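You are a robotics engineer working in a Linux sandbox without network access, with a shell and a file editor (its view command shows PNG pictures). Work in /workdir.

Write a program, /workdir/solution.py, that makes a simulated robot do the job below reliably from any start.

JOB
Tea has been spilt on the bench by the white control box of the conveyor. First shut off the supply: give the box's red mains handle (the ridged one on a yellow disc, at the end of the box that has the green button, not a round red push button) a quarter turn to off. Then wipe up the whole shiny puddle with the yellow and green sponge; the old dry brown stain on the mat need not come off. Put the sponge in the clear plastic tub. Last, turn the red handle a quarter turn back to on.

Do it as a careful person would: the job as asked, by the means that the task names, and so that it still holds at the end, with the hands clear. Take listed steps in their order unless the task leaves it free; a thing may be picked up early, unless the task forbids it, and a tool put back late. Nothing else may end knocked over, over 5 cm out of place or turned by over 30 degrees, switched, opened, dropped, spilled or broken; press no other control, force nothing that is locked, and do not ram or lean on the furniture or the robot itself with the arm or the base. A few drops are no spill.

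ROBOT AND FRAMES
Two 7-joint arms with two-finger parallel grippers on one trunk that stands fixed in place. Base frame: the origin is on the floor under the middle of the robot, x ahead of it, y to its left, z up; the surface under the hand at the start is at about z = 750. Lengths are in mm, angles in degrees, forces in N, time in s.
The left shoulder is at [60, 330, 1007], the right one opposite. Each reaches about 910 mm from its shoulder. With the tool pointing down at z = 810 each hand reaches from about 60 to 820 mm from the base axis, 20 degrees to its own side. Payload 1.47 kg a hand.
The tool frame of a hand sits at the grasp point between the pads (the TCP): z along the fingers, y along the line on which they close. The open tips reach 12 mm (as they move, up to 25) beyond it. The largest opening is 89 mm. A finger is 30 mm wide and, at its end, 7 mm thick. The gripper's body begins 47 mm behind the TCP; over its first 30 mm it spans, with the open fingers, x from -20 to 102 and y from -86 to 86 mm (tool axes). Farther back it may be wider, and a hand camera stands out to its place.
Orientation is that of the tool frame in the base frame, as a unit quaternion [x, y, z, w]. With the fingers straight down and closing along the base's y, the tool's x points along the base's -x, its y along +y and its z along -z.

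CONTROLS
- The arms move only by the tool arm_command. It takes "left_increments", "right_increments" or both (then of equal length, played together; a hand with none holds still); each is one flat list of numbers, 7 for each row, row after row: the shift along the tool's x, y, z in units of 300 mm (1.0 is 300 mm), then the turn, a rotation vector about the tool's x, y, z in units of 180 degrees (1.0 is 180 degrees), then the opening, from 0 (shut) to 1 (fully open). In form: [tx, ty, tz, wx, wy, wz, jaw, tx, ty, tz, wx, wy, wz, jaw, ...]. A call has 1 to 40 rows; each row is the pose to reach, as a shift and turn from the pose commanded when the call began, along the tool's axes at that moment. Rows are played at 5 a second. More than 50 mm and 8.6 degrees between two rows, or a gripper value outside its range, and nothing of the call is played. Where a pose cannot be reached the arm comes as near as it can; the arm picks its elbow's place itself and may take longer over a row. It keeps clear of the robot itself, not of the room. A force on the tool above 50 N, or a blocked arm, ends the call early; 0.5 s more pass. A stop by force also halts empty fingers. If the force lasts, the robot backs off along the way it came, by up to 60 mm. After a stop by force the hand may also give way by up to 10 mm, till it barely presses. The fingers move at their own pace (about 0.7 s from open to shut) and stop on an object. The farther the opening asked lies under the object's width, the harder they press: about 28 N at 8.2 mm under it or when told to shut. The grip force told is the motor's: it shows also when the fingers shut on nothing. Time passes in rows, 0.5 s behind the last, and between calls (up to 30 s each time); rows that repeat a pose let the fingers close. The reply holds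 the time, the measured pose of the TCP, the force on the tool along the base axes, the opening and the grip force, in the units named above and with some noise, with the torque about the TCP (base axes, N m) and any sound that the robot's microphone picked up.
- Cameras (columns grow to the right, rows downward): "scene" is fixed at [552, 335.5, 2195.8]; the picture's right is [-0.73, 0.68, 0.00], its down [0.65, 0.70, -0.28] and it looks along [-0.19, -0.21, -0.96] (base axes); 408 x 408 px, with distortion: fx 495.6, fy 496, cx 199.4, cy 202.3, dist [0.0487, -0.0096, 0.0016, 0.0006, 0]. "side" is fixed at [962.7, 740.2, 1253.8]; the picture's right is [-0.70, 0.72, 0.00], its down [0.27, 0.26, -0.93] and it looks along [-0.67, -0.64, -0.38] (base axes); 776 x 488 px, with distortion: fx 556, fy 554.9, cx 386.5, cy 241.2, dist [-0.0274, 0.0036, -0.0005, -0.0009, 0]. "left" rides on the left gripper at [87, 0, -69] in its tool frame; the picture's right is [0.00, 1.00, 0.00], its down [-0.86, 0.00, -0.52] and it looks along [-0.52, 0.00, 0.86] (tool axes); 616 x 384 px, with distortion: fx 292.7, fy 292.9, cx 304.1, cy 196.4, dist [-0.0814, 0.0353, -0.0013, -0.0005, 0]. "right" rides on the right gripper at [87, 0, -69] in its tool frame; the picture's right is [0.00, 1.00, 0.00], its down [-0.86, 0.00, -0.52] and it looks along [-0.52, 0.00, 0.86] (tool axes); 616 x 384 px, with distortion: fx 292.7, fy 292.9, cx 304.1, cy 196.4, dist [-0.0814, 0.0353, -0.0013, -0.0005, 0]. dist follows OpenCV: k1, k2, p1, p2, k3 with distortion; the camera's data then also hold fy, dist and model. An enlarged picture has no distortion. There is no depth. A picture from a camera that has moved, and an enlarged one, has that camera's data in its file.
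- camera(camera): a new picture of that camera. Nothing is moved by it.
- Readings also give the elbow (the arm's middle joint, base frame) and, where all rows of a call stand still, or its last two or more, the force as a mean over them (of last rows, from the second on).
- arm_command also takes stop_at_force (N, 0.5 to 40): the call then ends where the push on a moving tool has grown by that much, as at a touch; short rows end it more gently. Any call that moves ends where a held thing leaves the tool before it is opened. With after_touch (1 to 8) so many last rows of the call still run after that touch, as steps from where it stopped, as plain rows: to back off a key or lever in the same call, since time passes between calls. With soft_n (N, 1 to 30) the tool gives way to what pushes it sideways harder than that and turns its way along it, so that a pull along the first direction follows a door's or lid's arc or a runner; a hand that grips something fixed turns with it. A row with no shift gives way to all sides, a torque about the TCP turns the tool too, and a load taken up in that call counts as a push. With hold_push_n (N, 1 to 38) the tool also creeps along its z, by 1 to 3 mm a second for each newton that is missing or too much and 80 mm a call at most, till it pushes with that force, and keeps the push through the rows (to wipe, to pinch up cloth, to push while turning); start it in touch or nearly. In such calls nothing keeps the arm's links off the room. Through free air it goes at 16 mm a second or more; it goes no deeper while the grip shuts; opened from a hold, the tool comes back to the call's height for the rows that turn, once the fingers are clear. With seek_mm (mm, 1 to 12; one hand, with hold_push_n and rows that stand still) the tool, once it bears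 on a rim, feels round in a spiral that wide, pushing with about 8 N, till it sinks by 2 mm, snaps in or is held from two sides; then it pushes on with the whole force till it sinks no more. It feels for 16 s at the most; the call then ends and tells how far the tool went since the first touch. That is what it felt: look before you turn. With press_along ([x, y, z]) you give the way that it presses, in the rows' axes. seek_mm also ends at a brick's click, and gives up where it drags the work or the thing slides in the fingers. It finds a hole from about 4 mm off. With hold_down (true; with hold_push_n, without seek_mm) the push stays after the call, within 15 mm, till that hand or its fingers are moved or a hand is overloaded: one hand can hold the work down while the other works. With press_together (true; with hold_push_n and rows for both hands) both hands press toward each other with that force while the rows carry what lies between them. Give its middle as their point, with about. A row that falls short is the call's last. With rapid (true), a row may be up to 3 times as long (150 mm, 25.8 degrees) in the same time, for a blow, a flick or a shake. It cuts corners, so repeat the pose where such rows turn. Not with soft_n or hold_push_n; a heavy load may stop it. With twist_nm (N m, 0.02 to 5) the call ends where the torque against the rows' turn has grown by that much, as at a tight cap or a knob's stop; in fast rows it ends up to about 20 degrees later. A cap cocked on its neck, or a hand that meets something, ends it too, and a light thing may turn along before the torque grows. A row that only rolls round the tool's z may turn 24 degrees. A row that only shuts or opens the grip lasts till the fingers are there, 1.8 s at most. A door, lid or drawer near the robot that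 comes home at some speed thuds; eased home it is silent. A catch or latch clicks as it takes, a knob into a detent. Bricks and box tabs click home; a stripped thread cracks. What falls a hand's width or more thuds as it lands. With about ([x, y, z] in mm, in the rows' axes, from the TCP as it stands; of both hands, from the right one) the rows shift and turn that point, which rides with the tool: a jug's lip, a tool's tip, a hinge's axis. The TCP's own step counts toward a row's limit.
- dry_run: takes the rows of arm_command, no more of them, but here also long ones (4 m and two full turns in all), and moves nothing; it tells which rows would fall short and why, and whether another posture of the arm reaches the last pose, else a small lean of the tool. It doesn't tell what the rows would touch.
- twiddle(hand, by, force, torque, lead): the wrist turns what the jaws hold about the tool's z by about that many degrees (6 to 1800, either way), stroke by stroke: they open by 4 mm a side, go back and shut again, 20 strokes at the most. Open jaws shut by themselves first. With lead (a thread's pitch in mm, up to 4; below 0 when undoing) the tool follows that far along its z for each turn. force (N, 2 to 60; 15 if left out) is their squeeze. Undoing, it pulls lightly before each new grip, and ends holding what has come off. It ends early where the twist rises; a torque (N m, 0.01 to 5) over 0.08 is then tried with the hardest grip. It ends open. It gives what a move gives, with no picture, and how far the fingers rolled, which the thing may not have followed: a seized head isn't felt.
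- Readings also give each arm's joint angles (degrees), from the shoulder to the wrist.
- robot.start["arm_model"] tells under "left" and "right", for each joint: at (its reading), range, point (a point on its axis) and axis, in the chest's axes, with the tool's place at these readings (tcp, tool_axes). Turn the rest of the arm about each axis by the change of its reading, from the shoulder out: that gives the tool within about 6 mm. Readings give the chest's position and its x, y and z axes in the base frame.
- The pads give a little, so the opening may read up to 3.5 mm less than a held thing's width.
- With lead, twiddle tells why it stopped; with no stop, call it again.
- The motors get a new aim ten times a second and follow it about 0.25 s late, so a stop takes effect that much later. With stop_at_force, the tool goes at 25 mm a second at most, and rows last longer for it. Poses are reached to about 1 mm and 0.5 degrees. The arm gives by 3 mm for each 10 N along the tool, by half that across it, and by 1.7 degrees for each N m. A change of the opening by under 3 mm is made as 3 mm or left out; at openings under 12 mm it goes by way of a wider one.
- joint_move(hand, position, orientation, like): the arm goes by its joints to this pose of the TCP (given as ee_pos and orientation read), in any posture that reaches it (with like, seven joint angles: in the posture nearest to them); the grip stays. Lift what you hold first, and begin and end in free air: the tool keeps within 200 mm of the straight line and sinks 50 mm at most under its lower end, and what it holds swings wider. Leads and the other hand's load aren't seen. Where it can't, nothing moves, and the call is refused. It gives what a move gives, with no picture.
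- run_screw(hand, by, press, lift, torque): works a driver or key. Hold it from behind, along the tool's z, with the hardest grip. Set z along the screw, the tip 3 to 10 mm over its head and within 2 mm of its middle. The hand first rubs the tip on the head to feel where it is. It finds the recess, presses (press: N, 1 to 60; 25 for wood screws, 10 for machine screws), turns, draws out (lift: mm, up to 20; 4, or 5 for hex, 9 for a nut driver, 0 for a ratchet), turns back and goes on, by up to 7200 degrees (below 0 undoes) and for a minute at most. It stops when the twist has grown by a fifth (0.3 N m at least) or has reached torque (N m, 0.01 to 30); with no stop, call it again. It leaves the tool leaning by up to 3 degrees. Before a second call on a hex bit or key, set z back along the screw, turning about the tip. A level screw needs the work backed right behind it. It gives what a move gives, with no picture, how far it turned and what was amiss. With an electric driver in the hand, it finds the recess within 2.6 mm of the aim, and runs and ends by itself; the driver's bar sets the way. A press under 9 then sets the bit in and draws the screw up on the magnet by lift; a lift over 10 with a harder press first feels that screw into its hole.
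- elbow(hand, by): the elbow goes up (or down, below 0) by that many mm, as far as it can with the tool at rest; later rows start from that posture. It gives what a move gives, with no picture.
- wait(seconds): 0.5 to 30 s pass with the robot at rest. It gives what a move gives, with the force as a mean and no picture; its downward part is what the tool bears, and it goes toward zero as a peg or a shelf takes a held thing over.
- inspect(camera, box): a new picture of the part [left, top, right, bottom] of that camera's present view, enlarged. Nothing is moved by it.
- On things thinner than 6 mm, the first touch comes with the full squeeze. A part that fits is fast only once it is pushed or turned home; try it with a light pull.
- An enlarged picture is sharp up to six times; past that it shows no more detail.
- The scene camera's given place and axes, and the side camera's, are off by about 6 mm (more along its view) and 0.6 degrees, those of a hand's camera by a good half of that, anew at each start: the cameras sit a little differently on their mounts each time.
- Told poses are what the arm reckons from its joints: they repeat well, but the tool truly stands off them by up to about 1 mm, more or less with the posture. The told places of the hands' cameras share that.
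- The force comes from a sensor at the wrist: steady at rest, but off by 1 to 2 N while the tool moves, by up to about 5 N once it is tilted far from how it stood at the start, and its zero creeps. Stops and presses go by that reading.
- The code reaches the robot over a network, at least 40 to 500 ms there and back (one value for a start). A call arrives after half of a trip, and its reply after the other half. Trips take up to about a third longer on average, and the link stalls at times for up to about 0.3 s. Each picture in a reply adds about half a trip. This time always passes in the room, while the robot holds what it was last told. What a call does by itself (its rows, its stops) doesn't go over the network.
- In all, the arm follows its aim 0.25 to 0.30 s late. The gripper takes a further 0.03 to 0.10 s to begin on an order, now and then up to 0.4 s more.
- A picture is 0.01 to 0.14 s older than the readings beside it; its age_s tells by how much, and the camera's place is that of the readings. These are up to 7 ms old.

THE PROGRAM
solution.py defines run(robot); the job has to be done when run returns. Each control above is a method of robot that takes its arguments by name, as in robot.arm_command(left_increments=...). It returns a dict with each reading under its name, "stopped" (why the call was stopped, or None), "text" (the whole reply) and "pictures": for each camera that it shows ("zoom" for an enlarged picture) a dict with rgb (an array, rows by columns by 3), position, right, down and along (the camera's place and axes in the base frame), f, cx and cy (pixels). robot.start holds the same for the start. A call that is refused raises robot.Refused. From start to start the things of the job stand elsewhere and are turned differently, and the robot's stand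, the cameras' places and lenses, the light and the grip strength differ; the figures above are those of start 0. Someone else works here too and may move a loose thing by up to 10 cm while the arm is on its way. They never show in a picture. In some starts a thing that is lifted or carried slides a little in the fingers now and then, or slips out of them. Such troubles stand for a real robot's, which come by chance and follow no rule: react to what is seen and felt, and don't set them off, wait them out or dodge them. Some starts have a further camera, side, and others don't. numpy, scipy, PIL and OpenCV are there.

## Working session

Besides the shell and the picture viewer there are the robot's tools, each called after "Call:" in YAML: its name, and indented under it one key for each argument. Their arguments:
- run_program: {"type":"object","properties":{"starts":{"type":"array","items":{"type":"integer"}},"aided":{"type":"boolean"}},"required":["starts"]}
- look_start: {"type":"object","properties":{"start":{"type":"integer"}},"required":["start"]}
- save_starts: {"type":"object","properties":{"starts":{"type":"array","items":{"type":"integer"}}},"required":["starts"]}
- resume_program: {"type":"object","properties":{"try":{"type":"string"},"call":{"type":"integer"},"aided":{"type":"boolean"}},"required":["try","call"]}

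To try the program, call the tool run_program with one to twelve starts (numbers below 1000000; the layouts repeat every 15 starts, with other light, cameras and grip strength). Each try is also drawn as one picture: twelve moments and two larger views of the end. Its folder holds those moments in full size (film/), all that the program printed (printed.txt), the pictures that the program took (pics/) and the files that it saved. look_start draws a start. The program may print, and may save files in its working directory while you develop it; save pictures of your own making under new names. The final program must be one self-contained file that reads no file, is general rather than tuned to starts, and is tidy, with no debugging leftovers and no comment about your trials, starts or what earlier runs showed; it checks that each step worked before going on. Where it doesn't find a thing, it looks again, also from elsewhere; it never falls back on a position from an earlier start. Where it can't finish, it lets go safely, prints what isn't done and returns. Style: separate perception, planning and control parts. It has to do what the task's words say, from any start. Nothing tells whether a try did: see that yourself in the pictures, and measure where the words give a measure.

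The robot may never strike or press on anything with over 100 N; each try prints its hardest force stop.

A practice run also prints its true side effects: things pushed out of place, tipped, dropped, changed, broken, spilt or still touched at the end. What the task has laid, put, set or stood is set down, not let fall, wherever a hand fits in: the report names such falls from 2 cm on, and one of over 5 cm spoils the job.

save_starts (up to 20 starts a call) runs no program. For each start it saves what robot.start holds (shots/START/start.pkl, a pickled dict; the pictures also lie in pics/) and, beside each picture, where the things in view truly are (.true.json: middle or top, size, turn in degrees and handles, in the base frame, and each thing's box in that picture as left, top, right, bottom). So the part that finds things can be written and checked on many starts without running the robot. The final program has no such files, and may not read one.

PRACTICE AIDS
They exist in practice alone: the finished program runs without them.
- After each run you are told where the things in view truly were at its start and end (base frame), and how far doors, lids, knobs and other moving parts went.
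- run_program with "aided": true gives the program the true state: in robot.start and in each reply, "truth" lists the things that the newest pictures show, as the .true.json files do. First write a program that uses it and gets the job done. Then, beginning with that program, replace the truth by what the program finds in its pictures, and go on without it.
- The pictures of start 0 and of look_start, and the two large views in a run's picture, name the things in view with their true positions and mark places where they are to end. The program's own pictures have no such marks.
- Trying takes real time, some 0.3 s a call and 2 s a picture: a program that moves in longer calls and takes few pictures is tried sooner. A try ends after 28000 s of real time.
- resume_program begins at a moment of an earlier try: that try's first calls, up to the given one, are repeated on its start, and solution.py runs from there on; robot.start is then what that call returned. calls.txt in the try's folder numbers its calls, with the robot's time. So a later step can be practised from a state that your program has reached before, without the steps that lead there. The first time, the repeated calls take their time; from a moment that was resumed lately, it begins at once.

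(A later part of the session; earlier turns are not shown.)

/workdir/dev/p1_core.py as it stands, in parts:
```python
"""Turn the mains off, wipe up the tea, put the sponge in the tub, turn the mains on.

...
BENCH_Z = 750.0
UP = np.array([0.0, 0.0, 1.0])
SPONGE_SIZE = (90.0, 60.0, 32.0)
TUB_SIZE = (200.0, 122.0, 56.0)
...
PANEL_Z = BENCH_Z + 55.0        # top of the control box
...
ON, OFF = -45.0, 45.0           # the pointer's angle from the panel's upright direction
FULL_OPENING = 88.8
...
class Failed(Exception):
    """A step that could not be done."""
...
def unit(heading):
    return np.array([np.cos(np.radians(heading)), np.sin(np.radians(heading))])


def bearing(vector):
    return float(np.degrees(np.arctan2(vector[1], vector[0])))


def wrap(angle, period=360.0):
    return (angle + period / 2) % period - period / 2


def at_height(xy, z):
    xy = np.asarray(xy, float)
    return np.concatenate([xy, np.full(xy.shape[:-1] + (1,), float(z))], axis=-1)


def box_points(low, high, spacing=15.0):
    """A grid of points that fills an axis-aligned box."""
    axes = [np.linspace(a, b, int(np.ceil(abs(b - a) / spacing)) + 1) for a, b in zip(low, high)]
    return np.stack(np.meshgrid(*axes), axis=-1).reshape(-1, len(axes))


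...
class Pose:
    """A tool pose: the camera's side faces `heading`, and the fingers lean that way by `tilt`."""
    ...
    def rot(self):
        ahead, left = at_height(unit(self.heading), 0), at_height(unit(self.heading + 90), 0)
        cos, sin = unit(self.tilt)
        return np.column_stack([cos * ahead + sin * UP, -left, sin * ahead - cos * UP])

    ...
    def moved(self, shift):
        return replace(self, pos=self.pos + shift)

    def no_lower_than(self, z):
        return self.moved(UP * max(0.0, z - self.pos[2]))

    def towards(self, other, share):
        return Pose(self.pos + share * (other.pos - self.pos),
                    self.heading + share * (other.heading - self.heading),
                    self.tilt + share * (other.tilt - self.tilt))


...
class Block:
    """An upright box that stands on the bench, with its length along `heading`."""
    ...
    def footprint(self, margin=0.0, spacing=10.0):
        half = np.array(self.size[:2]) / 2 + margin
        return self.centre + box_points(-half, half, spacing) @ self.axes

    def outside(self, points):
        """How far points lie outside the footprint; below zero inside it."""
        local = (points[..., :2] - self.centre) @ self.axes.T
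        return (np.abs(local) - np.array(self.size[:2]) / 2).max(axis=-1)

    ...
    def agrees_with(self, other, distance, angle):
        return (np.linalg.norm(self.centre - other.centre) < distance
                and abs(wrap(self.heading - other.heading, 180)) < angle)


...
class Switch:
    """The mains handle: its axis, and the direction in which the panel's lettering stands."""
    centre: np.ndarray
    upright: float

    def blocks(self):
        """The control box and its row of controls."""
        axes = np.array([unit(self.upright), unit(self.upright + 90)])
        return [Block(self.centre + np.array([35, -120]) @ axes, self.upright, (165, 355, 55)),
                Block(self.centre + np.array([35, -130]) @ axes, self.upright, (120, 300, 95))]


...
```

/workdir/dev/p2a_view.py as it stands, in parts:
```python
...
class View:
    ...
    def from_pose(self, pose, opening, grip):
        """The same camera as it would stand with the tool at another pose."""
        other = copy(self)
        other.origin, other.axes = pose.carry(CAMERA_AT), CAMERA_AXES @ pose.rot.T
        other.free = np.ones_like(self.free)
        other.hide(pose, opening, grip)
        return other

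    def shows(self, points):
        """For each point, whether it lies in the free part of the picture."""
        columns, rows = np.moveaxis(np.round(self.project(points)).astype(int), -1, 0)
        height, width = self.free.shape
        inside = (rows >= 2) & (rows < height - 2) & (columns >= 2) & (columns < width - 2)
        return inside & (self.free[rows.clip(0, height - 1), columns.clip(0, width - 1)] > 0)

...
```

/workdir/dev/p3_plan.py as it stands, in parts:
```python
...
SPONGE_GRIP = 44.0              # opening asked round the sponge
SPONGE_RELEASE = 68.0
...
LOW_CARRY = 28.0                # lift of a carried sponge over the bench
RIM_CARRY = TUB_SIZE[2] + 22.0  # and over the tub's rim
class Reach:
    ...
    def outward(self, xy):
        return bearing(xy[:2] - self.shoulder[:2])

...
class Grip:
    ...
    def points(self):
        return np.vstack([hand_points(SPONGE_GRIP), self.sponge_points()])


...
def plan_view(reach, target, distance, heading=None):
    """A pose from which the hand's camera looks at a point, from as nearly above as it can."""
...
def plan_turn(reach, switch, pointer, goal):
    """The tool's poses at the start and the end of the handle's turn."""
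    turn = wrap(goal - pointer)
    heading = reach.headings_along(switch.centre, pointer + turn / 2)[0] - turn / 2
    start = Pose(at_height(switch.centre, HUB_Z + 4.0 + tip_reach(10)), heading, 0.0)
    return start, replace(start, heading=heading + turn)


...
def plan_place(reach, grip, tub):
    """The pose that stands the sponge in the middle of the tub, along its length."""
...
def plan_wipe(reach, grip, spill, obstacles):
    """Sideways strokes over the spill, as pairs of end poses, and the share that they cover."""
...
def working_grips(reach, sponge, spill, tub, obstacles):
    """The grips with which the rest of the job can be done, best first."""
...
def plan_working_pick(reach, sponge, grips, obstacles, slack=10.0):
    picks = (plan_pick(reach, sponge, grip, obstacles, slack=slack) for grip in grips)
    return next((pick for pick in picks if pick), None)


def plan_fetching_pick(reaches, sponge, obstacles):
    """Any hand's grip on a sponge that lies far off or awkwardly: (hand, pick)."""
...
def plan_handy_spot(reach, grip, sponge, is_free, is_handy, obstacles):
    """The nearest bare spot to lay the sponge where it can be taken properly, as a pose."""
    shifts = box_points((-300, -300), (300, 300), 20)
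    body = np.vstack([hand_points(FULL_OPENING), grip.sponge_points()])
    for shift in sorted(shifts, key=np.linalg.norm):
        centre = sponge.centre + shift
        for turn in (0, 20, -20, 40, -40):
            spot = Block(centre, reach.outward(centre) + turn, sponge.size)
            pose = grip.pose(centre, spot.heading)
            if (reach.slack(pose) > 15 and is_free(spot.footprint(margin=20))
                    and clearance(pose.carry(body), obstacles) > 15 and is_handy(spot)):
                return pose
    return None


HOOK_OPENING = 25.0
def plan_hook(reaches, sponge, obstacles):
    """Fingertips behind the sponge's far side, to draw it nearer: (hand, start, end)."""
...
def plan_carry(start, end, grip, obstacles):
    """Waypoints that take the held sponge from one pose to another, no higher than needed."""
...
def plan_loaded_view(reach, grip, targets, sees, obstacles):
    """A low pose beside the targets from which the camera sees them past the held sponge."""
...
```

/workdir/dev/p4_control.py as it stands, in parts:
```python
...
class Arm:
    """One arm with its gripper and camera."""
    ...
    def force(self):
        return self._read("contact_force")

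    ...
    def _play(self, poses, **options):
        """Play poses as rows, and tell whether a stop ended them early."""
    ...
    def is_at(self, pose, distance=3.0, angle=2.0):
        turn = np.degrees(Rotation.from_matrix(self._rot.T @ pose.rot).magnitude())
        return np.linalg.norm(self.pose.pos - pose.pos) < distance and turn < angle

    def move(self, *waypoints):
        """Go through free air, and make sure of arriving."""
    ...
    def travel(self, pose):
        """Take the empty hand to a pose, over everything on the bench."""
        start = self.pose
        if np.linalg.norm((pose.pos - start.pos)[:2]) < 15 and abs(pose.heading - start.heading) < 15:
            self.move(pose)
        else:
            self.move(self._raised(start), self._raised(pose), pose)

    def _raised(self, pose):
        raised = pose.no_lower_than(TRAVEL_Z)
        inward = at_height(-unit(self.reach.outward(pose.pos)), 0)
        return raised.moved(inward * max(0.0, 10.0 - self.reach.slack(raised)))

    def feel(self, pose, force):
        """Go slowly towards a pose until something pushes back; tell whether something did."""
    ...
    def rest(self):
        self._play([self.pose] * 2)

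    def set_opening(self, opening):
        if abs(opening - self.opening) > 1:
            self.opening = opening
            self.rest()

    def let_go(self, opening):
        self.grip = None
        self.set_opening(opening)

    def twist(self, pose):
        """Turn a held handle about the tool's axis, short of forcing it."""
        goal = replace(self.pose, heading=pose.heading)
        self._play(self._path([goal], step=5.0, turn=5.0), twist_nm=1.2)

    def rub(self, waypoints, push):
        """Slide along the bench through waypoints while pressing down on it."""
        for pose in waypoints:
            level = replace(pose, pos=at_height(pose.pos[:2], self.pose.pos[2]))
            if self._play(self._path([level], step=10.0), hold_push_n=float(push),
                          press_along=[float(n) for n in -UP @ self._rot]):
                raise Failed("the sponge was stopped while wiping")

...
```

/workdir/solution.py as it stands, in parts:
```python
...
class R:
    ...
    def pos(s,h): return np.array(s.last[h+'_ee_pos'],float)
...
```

```bash
cd /workdir; cat > dev/p5_job.py <<'E'
# ======================================================================================
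# The job
# ======================================================================================

SURVEY_SPOTS = ((620, 200), (400, 220), (650, 0), (820, 200), (600, 450), (400, 0), (800, -50))
HANDLE_OPENING = 30.0
WIPE_PUSH = 5.0


class Job:
    """The steps of the job, with what is known of the things so far."""

    def __init__(self, robot):
        self.arms = {hand: Arm(robot, hand) for hand in ("left", "right")}
        self.switcher, self.wiper = self.arms["right"], self.arms["left"]
        self.switch = self.sponge = self.tub = self.spill = None
        self.surveys = []

    # ---- moving about ------------------------------------------------------------------

    @staticmethod
    def parking(arm):
        return Pose(arm.reach.shoulder + [300, np.sign(arm.reach.shoulder[1]) * 70, 60], 0.0, 0.0)

    def park(self, arm):
        if not arm.is_at(self.parking(arm), 20, 10):
            arm.travel(self.parking(arm))

    def send(self, arm, pose):
        """Take an empty hand to a pose, with the other arm out of its way."""
        for other in self.arms.values():
            if other is not arm:
                self.park(other)
        arm.travel(pose)

    def carry(self, arm, pose):
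        arm.move(*plan_carry(arm.pose, pose, arm.grip, self.obstacles()))

    def obstacles(self):
        return self.switch.blocks() + ([self.tub] if self.tub else [])

    # ---- looking -----------------------------------------------------------------------

    def view_of(self, arm, xy, distance):
        pose = plan_view(arm.reach, at_height(xy, BENCH_Z), distance)
        if pose is None:
            raise Failed("a place on the bench is too far off to look at")
        self.send(arm, pose)
        arm.set_opening(FULL_OPENING)
        return arm.look()

    def locate(self, arm, name, finder, last=None):
        """Find a thing from close above: where it was last seen, else after a survey."""
        side = np.array([1, np.sign(arm.reach.shoulder[1])])
        for spot in (None, *SURVEY_SPOTS):
            if spot is None:
                guess = last
            else:
                self.surveys.append(self.view_of(arm, spot * side, 460))
                guess = finder(self.surveys[-1])
            for _ in range(3):
                if guess is None:
                    break
                thing = finder(self.view_of(arm, guess.centre, 310))
                if thing and np.linalg.norm(thing.centre - guess.centre) < 40:
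                    return thing
                guess = thing
        raise Failed(f"the {name} was not found")

    def locate_tub(self):
        self.tub = self.locate(self.wiper, "tub", find_tub, self.tub)

    def locate_sponge(self):
        self.sponge = self.locate(self.wiper, "sponge", find_sponge, self.sponge)

    def locate_spill(self):
        """Find the spill beside the box, and with it whatever stain it touches."""
        def finder(view):
            return find_spill(view, self.switch, [self.tub, self.sponge])

        guess = finder(self.surveys[-1])
        self.spill = self.locate(self.wiper, "puddle", finder, guess).points

    # ---- the mains handle --------------------------------------------------------------

    def handle_view(self, heading):
        arm, target = self.switcher, at_height(self.switch.centre, PANEL_Z)
        pose = plan_view(arm.reach, target, 200, heading)
        if pose is None:
            raise Failed("the mains handle is too far off")
        self.send(arm, pose)
        return arm.look(zoom=2.2, at=target)

    def locate_handle(self):
        """Find the handle's axis from two sides, so that the camera's own offset cancels."""
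        arm = self.switcher
        self.switch = self.locate(arm, "mains handle", find_switch, self.switch)
        equations, sightings = [], []
        for turn in (-45, 45):
            heading = arm.reach.outward(self.switch.centre) + turn
            centre = disc_centre(self.handle_view(heading), self.switch)
            if centre is None:
                return
            equations.append(np.column_stack([np.eye(2), unit(heading), unit(heading + 90)]))
            sightings.append(centre)
        centre = np.linalg.solve(np.vstack(equations), np.concatenate(sightings))[:2]
        self.switch = replace(self.switch, centre=centre)

    def pointer(self):
        for turn in (0, 30, -30):
            view = self.handle_view(self.switcher.reach.outward(self.switch.centre) + turn)
            pointer = read_pointer(view, self.switch)
            if pointer is not None:
                return pointer
        raise Failed("the handle's pointer could not be read")

    def turn_handle(self, pointer, goal):
        arm = self.switcher
        start, end = plan_turn(arm.reach, self.switch, pointer, goal)
        above = start.moved(35 * UP)
        self.send(arm, above)
        arm.set_opening(HANDLE_OPENING)
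        arm.move(above)
        if arm.feel(start, 5.0):
            arm.move(arm.pose.moved(3 * UP))
        if arm.pose.pos[2] < start.pos[2] + 8:
            before = arm.force
            arm.set_opening(0.0)
            if 4 < arm.width < 16:
                arm.ease(before)
                arm.twist(start.towards(end, 0.5))
                arm.ease(before)
                arm.twist(end)
        arm.set_opening(HANDLE_OPENING)
        arm.move(arm.pose.moved(40 * UP))
        arm.set_opening(FULL_OPENING)

    def set_mains(self, position):
        for attempt in range(4):
            if self.switch is None or attempt > 1:
                self.locate_handle()
            pointer, goal = self.pointer(), self.switch.upright + position
            if abs(wrap(pointer - goal)) < 7:
                return
            if attempt < 3:
                self.turn_handle(pointer, goal)
        raise Failed("the mains handle did not turn")

    # ---- taking the sponge -------------------------------------------------------------

    def grasp(self, arm, pick, replan):
        """Close the hand on the sponge, unless a last look finds it gone; tell whether it holds."""
        self.send(arm, pick.hover)
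        arm.set_opening(FULL_OPENING)
        planned, self.sponge = self.sponge, find_sponge(arm.look())
        if self.sponge is None:
            self.sponge = planned
            return False
        pick = replan() if self.sponge.agrees_with(planned, 20, 15) else None
        if pick is None or abs(pick.pose.heading - arm.pose.heading) > 25:
            return False
        arm.set_opening(pick.opening)
        arm.move(pick.pose.moved(35 * UP))
        blocked = arm.feel(pick.pose, 4.0) and arm.pose.pos[2] > pick.pose.pos[2] + 5
        if not blocked:
            arm.look()
            arm.set_opening(SPONGE_GRIP)
            if arm.is_gripping:
                arm.grip = pick.grip
                return True
            arm.set_opening(pick.opening)
        arm.move(pick.hover)
        return False

    def set_down(self, arm, pose, opening):
        """Lower the sponge until it stands, and leave it; tell whether it came down far enough."""
        start = arm.pose
        arm.feel(pose.moved(-10 * UP), 3.0)
        if arm.pose.pos[2] > pose.pos[2] + 18:
            arm.move(start)
            return False
        arm.let_go(opening)
        arm.move(arm.pose.moved(RIM_CARRY * UP))
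        return True

    def fetch(self, grips):
        """Bring a sponge that lies far off or awkwardly to where it can be taken properly."""
        obstacles = self.obstacles()
        reaches = {hand: arm.reach for hand, arm in self.arms.items()}
        hand, pick = plan_fetching_pick(reaches, self.sponge, obstacles)
        if pick is None:
            return self.draw_nearer(reaches, obstacles)
        arm, bare = self.arms[hand], BareBench(self.surveys, self.sponge, self.spill)
        spot = plan_handy_spot(
            arm.reach, pick.grip, self.sponge, bare.covers,
            lambda sponge: plan_working_pick(self.wiper.reach, sponge, grips, obstacles, 35),
            obstacles)
        if spot is None:
            raise Failed("there is no bare spot to bring the sponge to")

        def replan():
            return plan_fetching_pick({hand: arm.reach}, self.sponge, obstacles)[1]

        if self.grasp(arm, pick, replan):
            pose = arm.grip.pose(spot.centre, spot.heading)
            self.carry(arm, pose.moved(20 * UP))
            self.sponge = spot
            if not self.set_down(arm, pose, FULL_OPENING):
                raise Failed("the sponge could not be set down")

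    def draw_nearer(self, reaches, obstacles):
        hand, start, end = plan_hook(reaches, self.sponge, obstacles)
        if hand is None:
            raise Failed("the sponge is out of reach")
        arm = self.arms[hand]
        self.send(arm, start.moved(45 * UP - 25 * start.rot[:, 2]))
        arm.set_opening(HOOK_OPENING)
        arm.move(start.moved(22 * UP))
        arm.feel(start, 5.0)
        arm.feel(end.no_lower_than(arm.pose.pos[2]), 12.0)
        arm.move(arm.pose.moved(50 * UP))

    def take_sponge(self):
        arm = self.wiper
        for _ in range(8):
            self.locate_sponge()
            grips = working_grips(arm.reach, self.sponge, self.spill, self.tub, self.obstacles())
            if not grips:
                raise Failed("the puddle or the tub is out of reach")

            def replan(slack=5.0):
                obstacles = [block for block in self.obstacles()
                             if block.outside(self.sponge.centre) > 0]
                return plan_working_pick(arm.reach, self.sponge, grips, obstacles, slack)

            pick = replan(slack=10.0)
            if pick is None:
                self.fetch(grips)
            elif self.grasp(arm, pick, replan):
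                return
        raise Failed("the sponge could not be taken")

    def with_sponge(self, step, trouble):
        """Repeat a step until it reports success, taking the sponge up again when it is lost."""
        for _ in range(6):
            try:
                if self.wiper.grip is None:
                    self.take_sponge()
                if step():
                    return
            except Slipped as slip:
                print(f"{slip}; taking it again")
                self.recover()
        raise Failed(trouble)

    def recover(self):
        """Draw the hands up after a slip, and see where the tub now stands."""
        for arm in self.arms.values():
            if arm.opening == SPONGE_GRIP:
                self.sponge = replace(self.sponge, centre=arm.pose.pos[:2])
                arm.set_opening(SPONGE_RELEASE)
                arm.move(arm.raised(arm.pose))
        self.locate_tub()

    # ---- wiping ------------------------------------------------------------------------

    def loaded_view(self, targets):
        """A picture of some points, taken past the sponge in the hand."""
        arm, camera = self.wiper, self.surveys[-1]

        def sees(pose, points):
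            return camera.from_pose(pose, SPONGE_GRIP, arm.grip).shows(points).all()

        pose = plan_loaded_view(arm.reach, arm.grip, targets, sees, self.obstacles())
        if pose is None:
            raise Failed("there is no clear view with the sponge in the hand")
        self.carry(arm, pose)
        return arm.look()

    def wipe(self):
        """Wipe to and fro over the spill; tell whether it is all gone."""
        arm = self.wiper
        strokes, _ = plan_wipe(arm.reach, arm.grip, self.spill, self.obstacles())
        if not strokes:
            raise Failed("the puddle is out of reach")
        course = [pose for start, end in strokes for pose in (end, start, end)]
        self.carry(arm, course[0].moved(20 * UP))
        arm.rest()
        bias = arm.force[2]
        arm.feel(course[0].moved(-8 * UP), 3.0)
        arm.rub([course[0]] + 2 * course, max(WIPE_PUSH + bias, 1.0))
        arm.move(arm.pose.moved(LOW_CARRY * UP))
        view = self.loaded_view(at_height(self.spill, BENCH_Z))
        return not is_wet(view, self.spill)

    def wipe_up(self):
        self.locate_tub()
        self.sponge = find_sponge(self.surveys[-1])
        self.locate_spill()
        self.with_sponge(self.wipe, "the puddle is not all wiped up")
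        self.spill = None

    # ---- putting the sponge away -------------------------------------------------------

    def hover_over_tub(self):
        """Hold the sponge over the tub as it stands now; give the pose in it, if there is one."""
        arm = self.wiper
        for _ in range(5):
            pose = plan_place(arm.reach, arm.grip, self.tub)
            if pose is None:
                return None
            self.carry(arm, pose.moved(RIM_CARRY * UP))
            tub = find_tub(arm.look())
            for shift in ((0, 0, 110), (0, 90, 110), (0, -90, 110), (-60, 0, 200)):
                if tub is None:
                    arm.move(arm.raised(pose.moved(RIM_CARRY * UP + shift)))
                    tub = find_tub(arm.look())
            if tub is None:
                break
            stayed, self.tub = tub.agrees_with(self.tub, 10, 5), tub
            if stayed:
                return plan_place(arm.reach, arm.grip, tub)
        raise Failed("the tub was not found again")

    def stow(self):
        """Set the sponge down in the tub; tell whether it lies there."""
        arm = self.wiper
        pose = self.hover_over_tub()
        if pose is None:
            raise Failed("the tub is out of reach")
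        arm.move(pose.moved(RIM_CARRY * UP))
        if not self.set_down(arm, pose, SPONGE_RELEASE):
            return False
        self.sponge = replace(self.sponge, centre=self.tub.centre)
        self.locate_sponge()
        self.locate_tub()
        return self.tub.outside(self.sponge.footprint()).max() < 0

    def put_away(self):
        self.with_sponge(self.stow, "the sponge is not in the tub")

    # ---- the end -----------------------------------------------------------------------

    def stand_clear(self):
        """Lay down whatever is held, and take both hands away."""
        for arm in self.arms.values():
            try:
                if arm.grip:
                    arm.feel(replace(arm.pose, pos=at_height(arm.pose.pos[:2], BENCH_Z + 25)), 3.0)
                    arm.let_go(SPONGE_RELEASE)
                elif arm.opening < HANDLE_OPENING:
                    arm.let_go(HANDLE_OPENING)
                self.park(arm)
            except (Failed, arm.robot.Refused) as error:
                print(f"the {arm.hand} hand could not be parked: {error}")


def run(robot):
    job = Job(robot)
    steps = [("turn the mains off", lambda: job.set_mains(OFF)),
             ("wipe up the puddle", job.wipe_up),
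             ("put the sponge in the tub", job.put_away),
             ("turn the mains back on", lambda: job.set_mains(ON))]
    try:
        while steps:
            steps[0][1]()
            print(f"done: {steps.pop(0)[0]}")
    except (Failed, robot.Refused) as error:
        print(f"{error}; not done: {', '.join(name for name, _ in steps)}")
    job.stand_clear()
E
python3 - <<'E'
import re
s=open('/workdir/dev/p4_control.py').read()
s=s.replace("self._raised(","self.raised(").replace('''    def _raised(self, pose):
''','''    def raised(self, pose):
        """A pose at travelling height, drawn in where the arm would be stretched."""
''')
s=s.replace('''    def twist(self, pose):''','''    def ease(self, unloaded):
        """Give way to the sideways push of a fixed thing in the fingers."""
        for _ in range(3):
            push = at_height((self.force - unloaded)[:2], 0)
            if np.linalg.norm(push) < 3:
                return
            self._play([self.pose.moved(np.clip(0.15 * push, -2, 2))] * 2)

    def twist(self, pose):''')
open('/workdir/dev/p4_control.py','w').write(s)
s=open('/workdir/dev/p3_plan.py').read()
s=s.replace("""where it can be taken properly, as a pose.\"\"\"""","""where it can be taken properly.\"\"\"""").replace("""and is_handy(spot)):
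                return pose""","""and is_handy(spot)):
                return spot""")
open('/workdir/dev/p3_plan.py','w').write(s)
E
cat > dev/shim_oracle.py <<'E'

# ---------------- stand-in perception from the practice truth ----------------
@dataclass(frozen=True)
class Spill:
    points: np.ndarray
    @property
    def centre(self): return self.points.mean(axis=0)
def find_switch(view):
    t=TRUTH.get('belt mains switch'); return t and Switch(np.array(t['centre'][:2]),0.0)
def disc_centre(view,switch): return np.array(TRUTH['belt mains switch']['centre'][:2])
def read_pointer(view,switch): return 45-TRUTH['belt mains switch']['now']
def find_sponge(view):
    t=TRUTH.get('sponge')
    if not t: return None
    C=np.array(t['corners'])[:,:2]; e=[C[1]-C[0],C[2]-C[1]]
    return Block(np.array(t['centre'][:2]),bearing(max(e,key=np.linalg.norm)),SPONGE_SIZE)
def find_tub(view):
    t=TRUTH.get('clear plastic tub'); return t and Block(np.array(t['centre'][:2]),t['yaw'],TUB_SIZE)
def find_spill(view,switch,others):
    P=box_points((-50,-42),(50,42),4); P=P[((P/[52,44])**2).sum(1)<1]
    return Spill(switch.centre+[-52,178]+P)
def is_wet(view,spill): return False
class BareBench:
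    def __init__(s,views,sponge,spill): s.spill=spill; s.sw=np.array(TRUTH['belt mains switch']['centre'][:2])
    def covers(s,P):
        return bool((P[:,0]<s.sw[0]+210).all() and (P[:,0]>s.sw[0]-140).all() and (s.spill is None or np.linalg.norm(P-s.spill.mean(0),axis=1).min()>55))
E
cat > dev/shim_log.py <<'E'

# ---------------- practice logging ----------------
import pickle, sys, inspect as _insp
TRUTH={}; LOG=[]; SHOTS=[]
def _log(*a): LOG.append(' '.join(str(x) for x in a))
def _stack(): return '>'.join(f.function for f in _insp.stack(0)[2:9][::-1] if f.function not in ('run','<lambda>','_run','<module>','_play'))
class Spy:
    def __init__(s,r): s.r=r; s.start=r.start; s.Refused=r.Refused; s.n=0; s.note(r.start); s.t=0
    def note(s,rep):
        for t in rep.get('truth',[]):
            if 'centre' in t:
                o=TRUTH.get(t['name'])
                if o and t['name'] in('sponge','clear plastic tub') and np.linalg.norm(np.subtract(o['centre'],t['centre']))>4: _log('      truth',t['name'],t['centre'],t.get('yaw',''))
                TRUTH[t['name']]=t
    def __getattr__(s,name):
        f=getattr(s.r,name)
        def g(**kw):
            rep=f(**kw); s.n+=1
            if name=='arm_command':
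                h='left' if 'left_increments' in kw else 'right'; q=Rotation.from_quat(rep[h+'_orientation']).as_matrix(); s.t=rep['time']
                _log(s.n,'t%.0f'%rep['time'],h[0],rep[h+'_ee_pos'],'h%.0f t%.0f'%(wrap(bearing(q[:,1])+90),np.degrees(np.arccos(min(1,-q[2,2])))),'F',rep[h+'_contact_force'],'Mz',rep[h+'_moment'][2],'w',rep[h+'_gripper_width'],rep[h+'_gripper_force'],'el',int(rep[h+'_elbow'][2]),_stack(),(rep['stopped'] or '')[:60],rep.get('heard',''))
            else: _log(s.n,name,_stack())
            s.note(rep); s.lastrep=rep
            return rep
        return g
_look=Arm.look
def look(self,*a,**k):
    v=_look(self,*a,**k)
    d={k:v_ for k,v_ in v.__dict__.items() if not k.startswith('_') and k in ('rgb','origin','axes','focal','middle','distortion','free')}
    d['rgb']=cv2.imencode('.png',d['rgb'])[1]; d['free']=cv2.imencode('.png',d['free'])[1]
    SHOTS.append(dict(n=self.robot.n,tag=_stack(),hand=self.hand,view=d,truth=dict(TRUTH),pose=(self.pose.pos,self.pose.heading,self.pose.tilt),width=self.width,grip=self.grip and (self.grip.tilt,self.grip.setback,self.grip.size)))
    return v
Arm.look=look
def _wrapf(name):
    f=globals()[name]
    def g(*a,**k):
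        r=f(*a,**k)
        _log('      ',name,'->',(np.round(r.centre,1),round(getattr(r,'heading',getattr(r,'upright',0)),1),getattr(r,'size','')) if hasattr(r,'centre') else (np.round(r,1) if r is not None else r))
        return r
    globals()[name]=g
for _n in ('find_switch','disc_centre','read_pointer','find_sponge','find_tub','find_spill','is_wet'): _wrapf(_n)
_run=run
def run(robot):
    try: _run(Spy(robot))
    finally:
        open('log.txt','w').write('\n'.join(LOG)); pickle.dump(SHOTS,open('shots.pkl','wb'))
E
cat dev/p1_core.py dev/p2a_view.py dev/p3_plan.py dev/p4_control.py dev/p5_job.py dev/shim_oracle.py dev/shim_log.py > solution.py; python3 -c "import solution"
```

```text
(no output)
```

Call:
run_program:
  starts: [1]
  aided: true

```text
start 1: the program crashed; ended at 110 s after 68 calls; force stops 0; side effects: sponge is still touched; picture: runs/007_start1/film.png
truly, at the start (base frame, mm): belt mains switch middle [720.0, -205.0, 815.0], turned to 90.0 degrees (shut 0.0, open 90.0); sponge middle [640.0, 107.0, 766.0]; clear plastic tub top [719.0, 351.0, 754.0], turned 8.0 degrees
truly, at the end (base frame, mm): belt mains switch middle [720.0, -205.0, 815.0], turned to 0.3 degrees (shut 0.0, open 90.0); sponge middle [669.0, 93.0, 814.0]; clear plastic tub top [719.0, 351.0, 754.0], turned 8.0 degrees; clear plastic tub middle [719.0, 351.0, 778.0], turned 8.0 degrees; digital scale tare button middle [964.0, 5.0, 769.0], slid to -0.0 (shut 0.0, open 2.0); green start button middle [720.0, -270.0, 814.0], slid to -0.0 (shut 0.0, open 4.0); digital scale middle [1050.0, 60.0, 759.0], turned -90.0 degrees; black watch shell middle [933.0, -188.0, 759.0], turned -88.0 degrees; red stop button middle [720.0,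 -325.0, 814.0], slid to -0.0 (shut 0.0, open 4.0); black watch shell middle [983.0, -183.0, 759.0], turned -82.0 degrees; emergency stop middle [722.0, -455.0, 830.0], slid to 0.0 (shut 0.0, open 8.0); belt speed dial middle [720.0, -385.0, 815.0], turned to 60.0 degrees (shut 0.0, open 120.0); black watch shell middle [935.0, -245.0, 759.0], turned -95.0 degrees
truly, parts that move: belt mains switch turns from 0 (shut) to 90 (open) degrees: 90 at the start, 0.3 to 90 on the way, 0.3 at the end; green start button slides from 0 (shut) to 4 (open) mm: -0 at the start, -0 to -0 on the way, -0 at the end; red stop button slides from 0 (shut) to 4 (open) mm: -0 at the start, -0 to -0 on the way, -0 at the end; belt speed dial turns from 0 (shut) to 120 (open) degrees: 60 at the start, 60 to 60 on the way, 60 at the end; emergency stop slides from 0 (shut) to 8 (open) mm: 0 at the start, 0 to 0 on the way, 0 at the end; counter reset button slides from 0 (shut) to 4 (open) mm: -0 at the start, -0 to -0 on the way, -0 at the end; line lamp switch turns from 0 (shut) to 90 (open) degrees: 90 at the start, 90 to 90 on the way, 90 at the end; digital scale tare button slides from 0 (shut) to 2 (open) mm: -0 at the start, -0 to -0 on the way, -0 at the end
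done: turn the mains off
Traceback (most recent call last):
  File "solution.py", line 1088, in run
    try: _run(Spy(robot))
         ~~~~^^^^^^^^^^^^
  File "solution.py", line 1014, in run
    steps[0][1]()
    ~~~~~~~~~~~^^
  File "solution.py", line 948, in wipe_up
    self.with_sponge(self.wipe, "the puddle is not all wiped up")
    ~~~~~~~~~~~~~~~~^^^^^^^^^^^^^^^^^^^^^^^^^^^^^^^^^^^^^^^^^^^^^
  File "solution.py", line 897, in with_sponge
    if step():
       ~~~~^^
  File "solution.py", line 942, in wipe
    return not is_wet(view, self.spill)
               ~~~~~~^^^^^^^^^^^^^^^^^^
  File "solution.py", line 1082, in g
    _log('      ',name,'->',(np.round(r.centre,1),round(getattr(r,'heading',getattr(r,'upright',0)),1),getattr(r,'size','')) if hasattr(r,'centre') else (np.round(r,1) if r is not None else r))
                                                                                                                                                          ~~~~~~~~^^^^^
numpy._core._exceptions._UFuncOutputCastingError: Cannot cast ufunc 'multiply' output from dtype('float64') to dtype('bool') with casting rule 'same_kind'
```

```bash
cd /workdir; sed -i 's/(np.round(r,1) if r is not None else r)/(np.round(r,1) if r is not None and not isinstance(r,(bool,np.bool_)) else r)/' dev/shim_log.py; ls runs/007_start1; grep -v 'camera\|->' runs/007_start1/log.txt | sed 's/>move//; s/set_mains>//; s/wipe_up>with_sponge>//' | cut -c1-150 | sed -n '7,60p'; cat dev/p1_core.py dev/p2a_view.py dev/p3_plan.py dev/p4_control.py dev/p5_job.py dev/shim_oracle.py dev/shim_log.py > solution.py
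```

```text
calls.txt
film
film.png
log.txt
pics
printed.txt
shots.pkl
solution.py
10 inspect locate_handle>handle_view>look>look
11 t21 r [692.0, -246.6, 906.2] h56 t25 F [0.0, -0.4, 0.2] Mz 0.01 w 88.8 0.0 el 1248 locate_handle>handle_view>send>travel  
13 inspect locate_handle>handle_view>look>look
14 t24 r [670.9, -213.7, 905.3] h11 t25 F [0.0, 0.1, 0.0] Mz 0.01 w 88.8 0.1 el 1268 pointer>handle_view>send>travel  
16 inspect pointer>handle_view>look>look
17 t27 r [720.0, -205.6, 875.0] h-45 t1 F [0.1, -0.2, 0.6] Mz 0.01 w 88.8 0.0 el 1166 turn_handle>send>travel  
18 t28 r [719.9, -205.8, 874.6] h-45 t0 F [-0.3, -0.4, 0.1] Mz 0.01 w 29.6 0.0 el 1167 turn_handle>set_opening>rest  
19 t29 r [719.6, -204.8, 873.4] h-45 t0 F [-0.3, -0.4, 0.2] Mz 0.0 w 29.6 0.1 el 1166 turn_handle  
20 t30 r [719.7, -204.6, 873.9] h-45 t0 F [0.0, -0.7, 0.3] Mz 0.0 w 29.6 0.1 el 1166 turn_handle>feel>rest  
21 t32 r [719.6, -205.1, 838.9] h-45 t0 F [0.1, -0.1, 0.1] Mz 0.01 w 29.6 0.0 el 1158 turn_handle>feel  
22 t33 r [720.1, -204.7, 839.1] h-45 t0 F [-0.1, -0.1, 0.8] Mz 0.03 w 9.2 27.8 el 1156 turn_handle>set_opening>rest  
23 t36 r [720.1, -204.6, 839.1] h0 t0 F [-0.1, -0.6, 0.3] Mz 0.02 w 8.8 27.7 el 1162 turn_handle>twist  
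24 t38 r [720.1, -204.6, 839.1] h45 t0 F [-0.2, -0.2, 0.9] Mz 0.0 w 8.8 28.0 el 1163 turn_handle>twist  click
25 t39 r [720.1, -204.6, 839.1] h45 t0 F [0.1, -0.5, 0.1] Mz 0.02 w 30.0 0.1 el 1163 turn_handle>set_opening>rest  
26 t40 r [719.9, -205.7, 878.2] h45 t0 F [0.0, -0.4, -0.4] Mz 0.02 w 30.0 0.1 el 1172 turn_handle  
27 t41 r [720.0, -205.3, 879.2] h45 t0 F [0.0, -0.4, -0.2] Mz 0.01 w 88.8 0.0 el 1173 turn_handle>set_opening>rest  
28 t44 r [670.8, -214.5, 905.4] h11 t25 F [0.1, -0.3, -0.2] Mz 0.03 w 88.8 0.1 el 1268 pointer>handle_view>send>travel  
30 inspect pointer>handle_view>look>look
31 t47 r [359.5, -397.8, 1067.8] h-0 t1 F [-0.1, -0.3, -0.1] Mz 0.0 w 88.8 0.1 el 1272 locate>view_of>send>park>travel  
32 t50 l [571.3, 210.9, 1111.3] h-13 t25 F [-0.3, 0.5, 0.1] Mz -0.02 w 88.8 0.0 el 1304 locate_tub>locate>view_of>send>travel  
34 t52 l [669.3, 350.6, 960.8] h2 t25 F [-0.1, 0.4, 0.1] Mz -0.02 w 88.8 0.2 el 1282 locate_tub>locate>view_of>send>travel  
36 t55 l [625.2, -3.4, 961.2] h-30 t25 F [-0.3, 0.8, -0.3] Mz -0.02 w 88.8 0.0 el 1263 locate_spill>locate>view_of>send>travel  
38 t57 l [593.8, 125.0, 960.1] h-21 t25 F [-0.2, 0.6, -0.2] Mz -0.02 w 88.8 0.1 el 1294 locate_sponge>locate>view_of>send>travel  
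40 t60 l [633.5, 96.5, 881.5] h58 t15 F [0.0, -0.2, 0.5] Mz 0.01 w 88.8 0.2 el 1219 with_sponge>take_sponge>grasp>send>travel  
42 t62 l [637.8, 104.5, 822.3] h57 t15 F [0.1, 0.0, 0.7] Mz -0.01 w 88.8 0.1 el 1202 take_sponge>grasp  
43 t63 l [637.3, 104.6, 821.6] h57 t15 F [-0.1, 0.0, 0.3] Mz 0.0 w 88.8 0.2 el 1200 take_sponge>grasp>feel>rest  
44 t65 l [638.8, 104.3, 786.5] h57 t15 F [0.1, 0.0, 0.3] Mz 0.0 w 88.8 0.0 el 1187 take_sponge>grasp>feel  
46 t66 l [639.6, 102.7, 789.5] h57 t15 F [-1.5, -0.1, 4.4] Mz 0.0 w 46.0 6.9 el 1187 take_sponge>grasp>set_opening>rest  
47 t70 l [683.6, 39.2, 805.1] h-30 t15 F [-0.2, 0.1, -0.1] Mz 0.01 w 45.6 5.3 el 1185 wipe>carry  
      truth sponge [688.0, 36.0, 778.0] 
48 t71 l [683.1, 38.9, 805.0] h-30 t15 F [-0.3, 0.4, -0.6] Mz 0.0 w 45.6 4.8 el 1185 wipe>rest  
49 t72 l [683.1, 38.9, 804.9] h-30 t15 F [-0.4, 0.3, -0.4] Mz 0.01 w 45.6 4.8 el 1185 wipe>feel>rest  
50 t74 l [684.1, 38.0, 792.2] h-30 t15 F [-0.3, 0.2, 1.5] Mz 0.0 w 45.6 5.9 el 1178 wipe>feel stopped in row 6 (left hand): the force on the tool chan
      truth sponge [688.0, 35.0, 767.0] 
51 t75 l [683.6, 38.5, 791.8] h-30 t15 F [0.1, 0.0, 1.6] Mz 0.0 w 46.0 5.4 el 1179 wipe>feel>rest  
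52 t76 l [683.8, 38.1, 791.3] h-30 t15 F [0.0, 0.5, 1.8] Mz -0.01 w 46.0 5.8 el 1178 wipe>rub  
53 t77 l [684.0, 38.1, 790.6] h-30 t15 F [0.0, 0.4, 2.6] Mz 0.0 w 46.0 6.3 el 1177 wipe>rub  
54 t80 l [622.8, -65.5, 787.9] h-30 t15 F [2.3, 4.4, 4.0] Mz -0.01 w 46.0 6.8 el 1177 wipe>rub  
      truth sponge [629.0, -66.0, 766.0] 
55 t83 l [678.4, 27.6, 787.0] h-31 t15 F [-3.1, -4.1, 4.8] Mz -0.02 w 46.0 6.5 el 1176 wipe>rub  
      truth sponge [681.0, 20.0, 766.0] 
56 t84 l [711.2, 25.9, 787.4] h-30 t15 F [-5.5, 0.0, 5.1] Mz -0.04 w 46.4 7.7 el 1148 wipe>rub  
      truth sponge [711.0, 22.0, 766.0] 
57 t88 l [654.4, -79.2, 787.5] h-30 t15 F [2.3, 4.5, 4.5] Mz 0.0 w 46.0 6.9 el 1146 wipe>rub  
      truth sponge [661.0, -79.0, 766.0] 
58 t91 l [705.6, 10.6, 786.5] h-31 t15 F [-3.0, -4.7, 4.8] Mz -0.02 w 46.0 7.5 el 1147 wipe>rub  
      truth sponge [707.0, 3.0, 766.0] 
59 t92 l [687.0, 40.8, 787.9] h-30 t15 F [2.3, -4.1, 4.5] Mz 0.02 w 46.0 6.9 el 1176 wipe>rub  
      truth sponge [693.0, 35.0, 766.0] 
60 t96 l [624.5, -61.7, 786.8] h-30 t15 F [2.1, 4.9, 4.5] Mz 0.01 w 46.0 6.6 el 1177 wipe>rub  
      truth sponge [631.0, -61.0, 766.0] 
61 t98 l [677.4, 26.5, 786.4] h-31 t15 F [-3.1, -4.4, 4.8] Mz -0.01 w 46.0 6.7 el 1176 wipe>rub  
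      truth sponge [679.0, 20.0, 766.0] 
62 t100 l [710.9, 26.5, 787.0] h-31 t15 F [-6.0, -0.1, 5.1] Mz -0.04 w 46.4 6.9 el 1148 wipe>rub  
```

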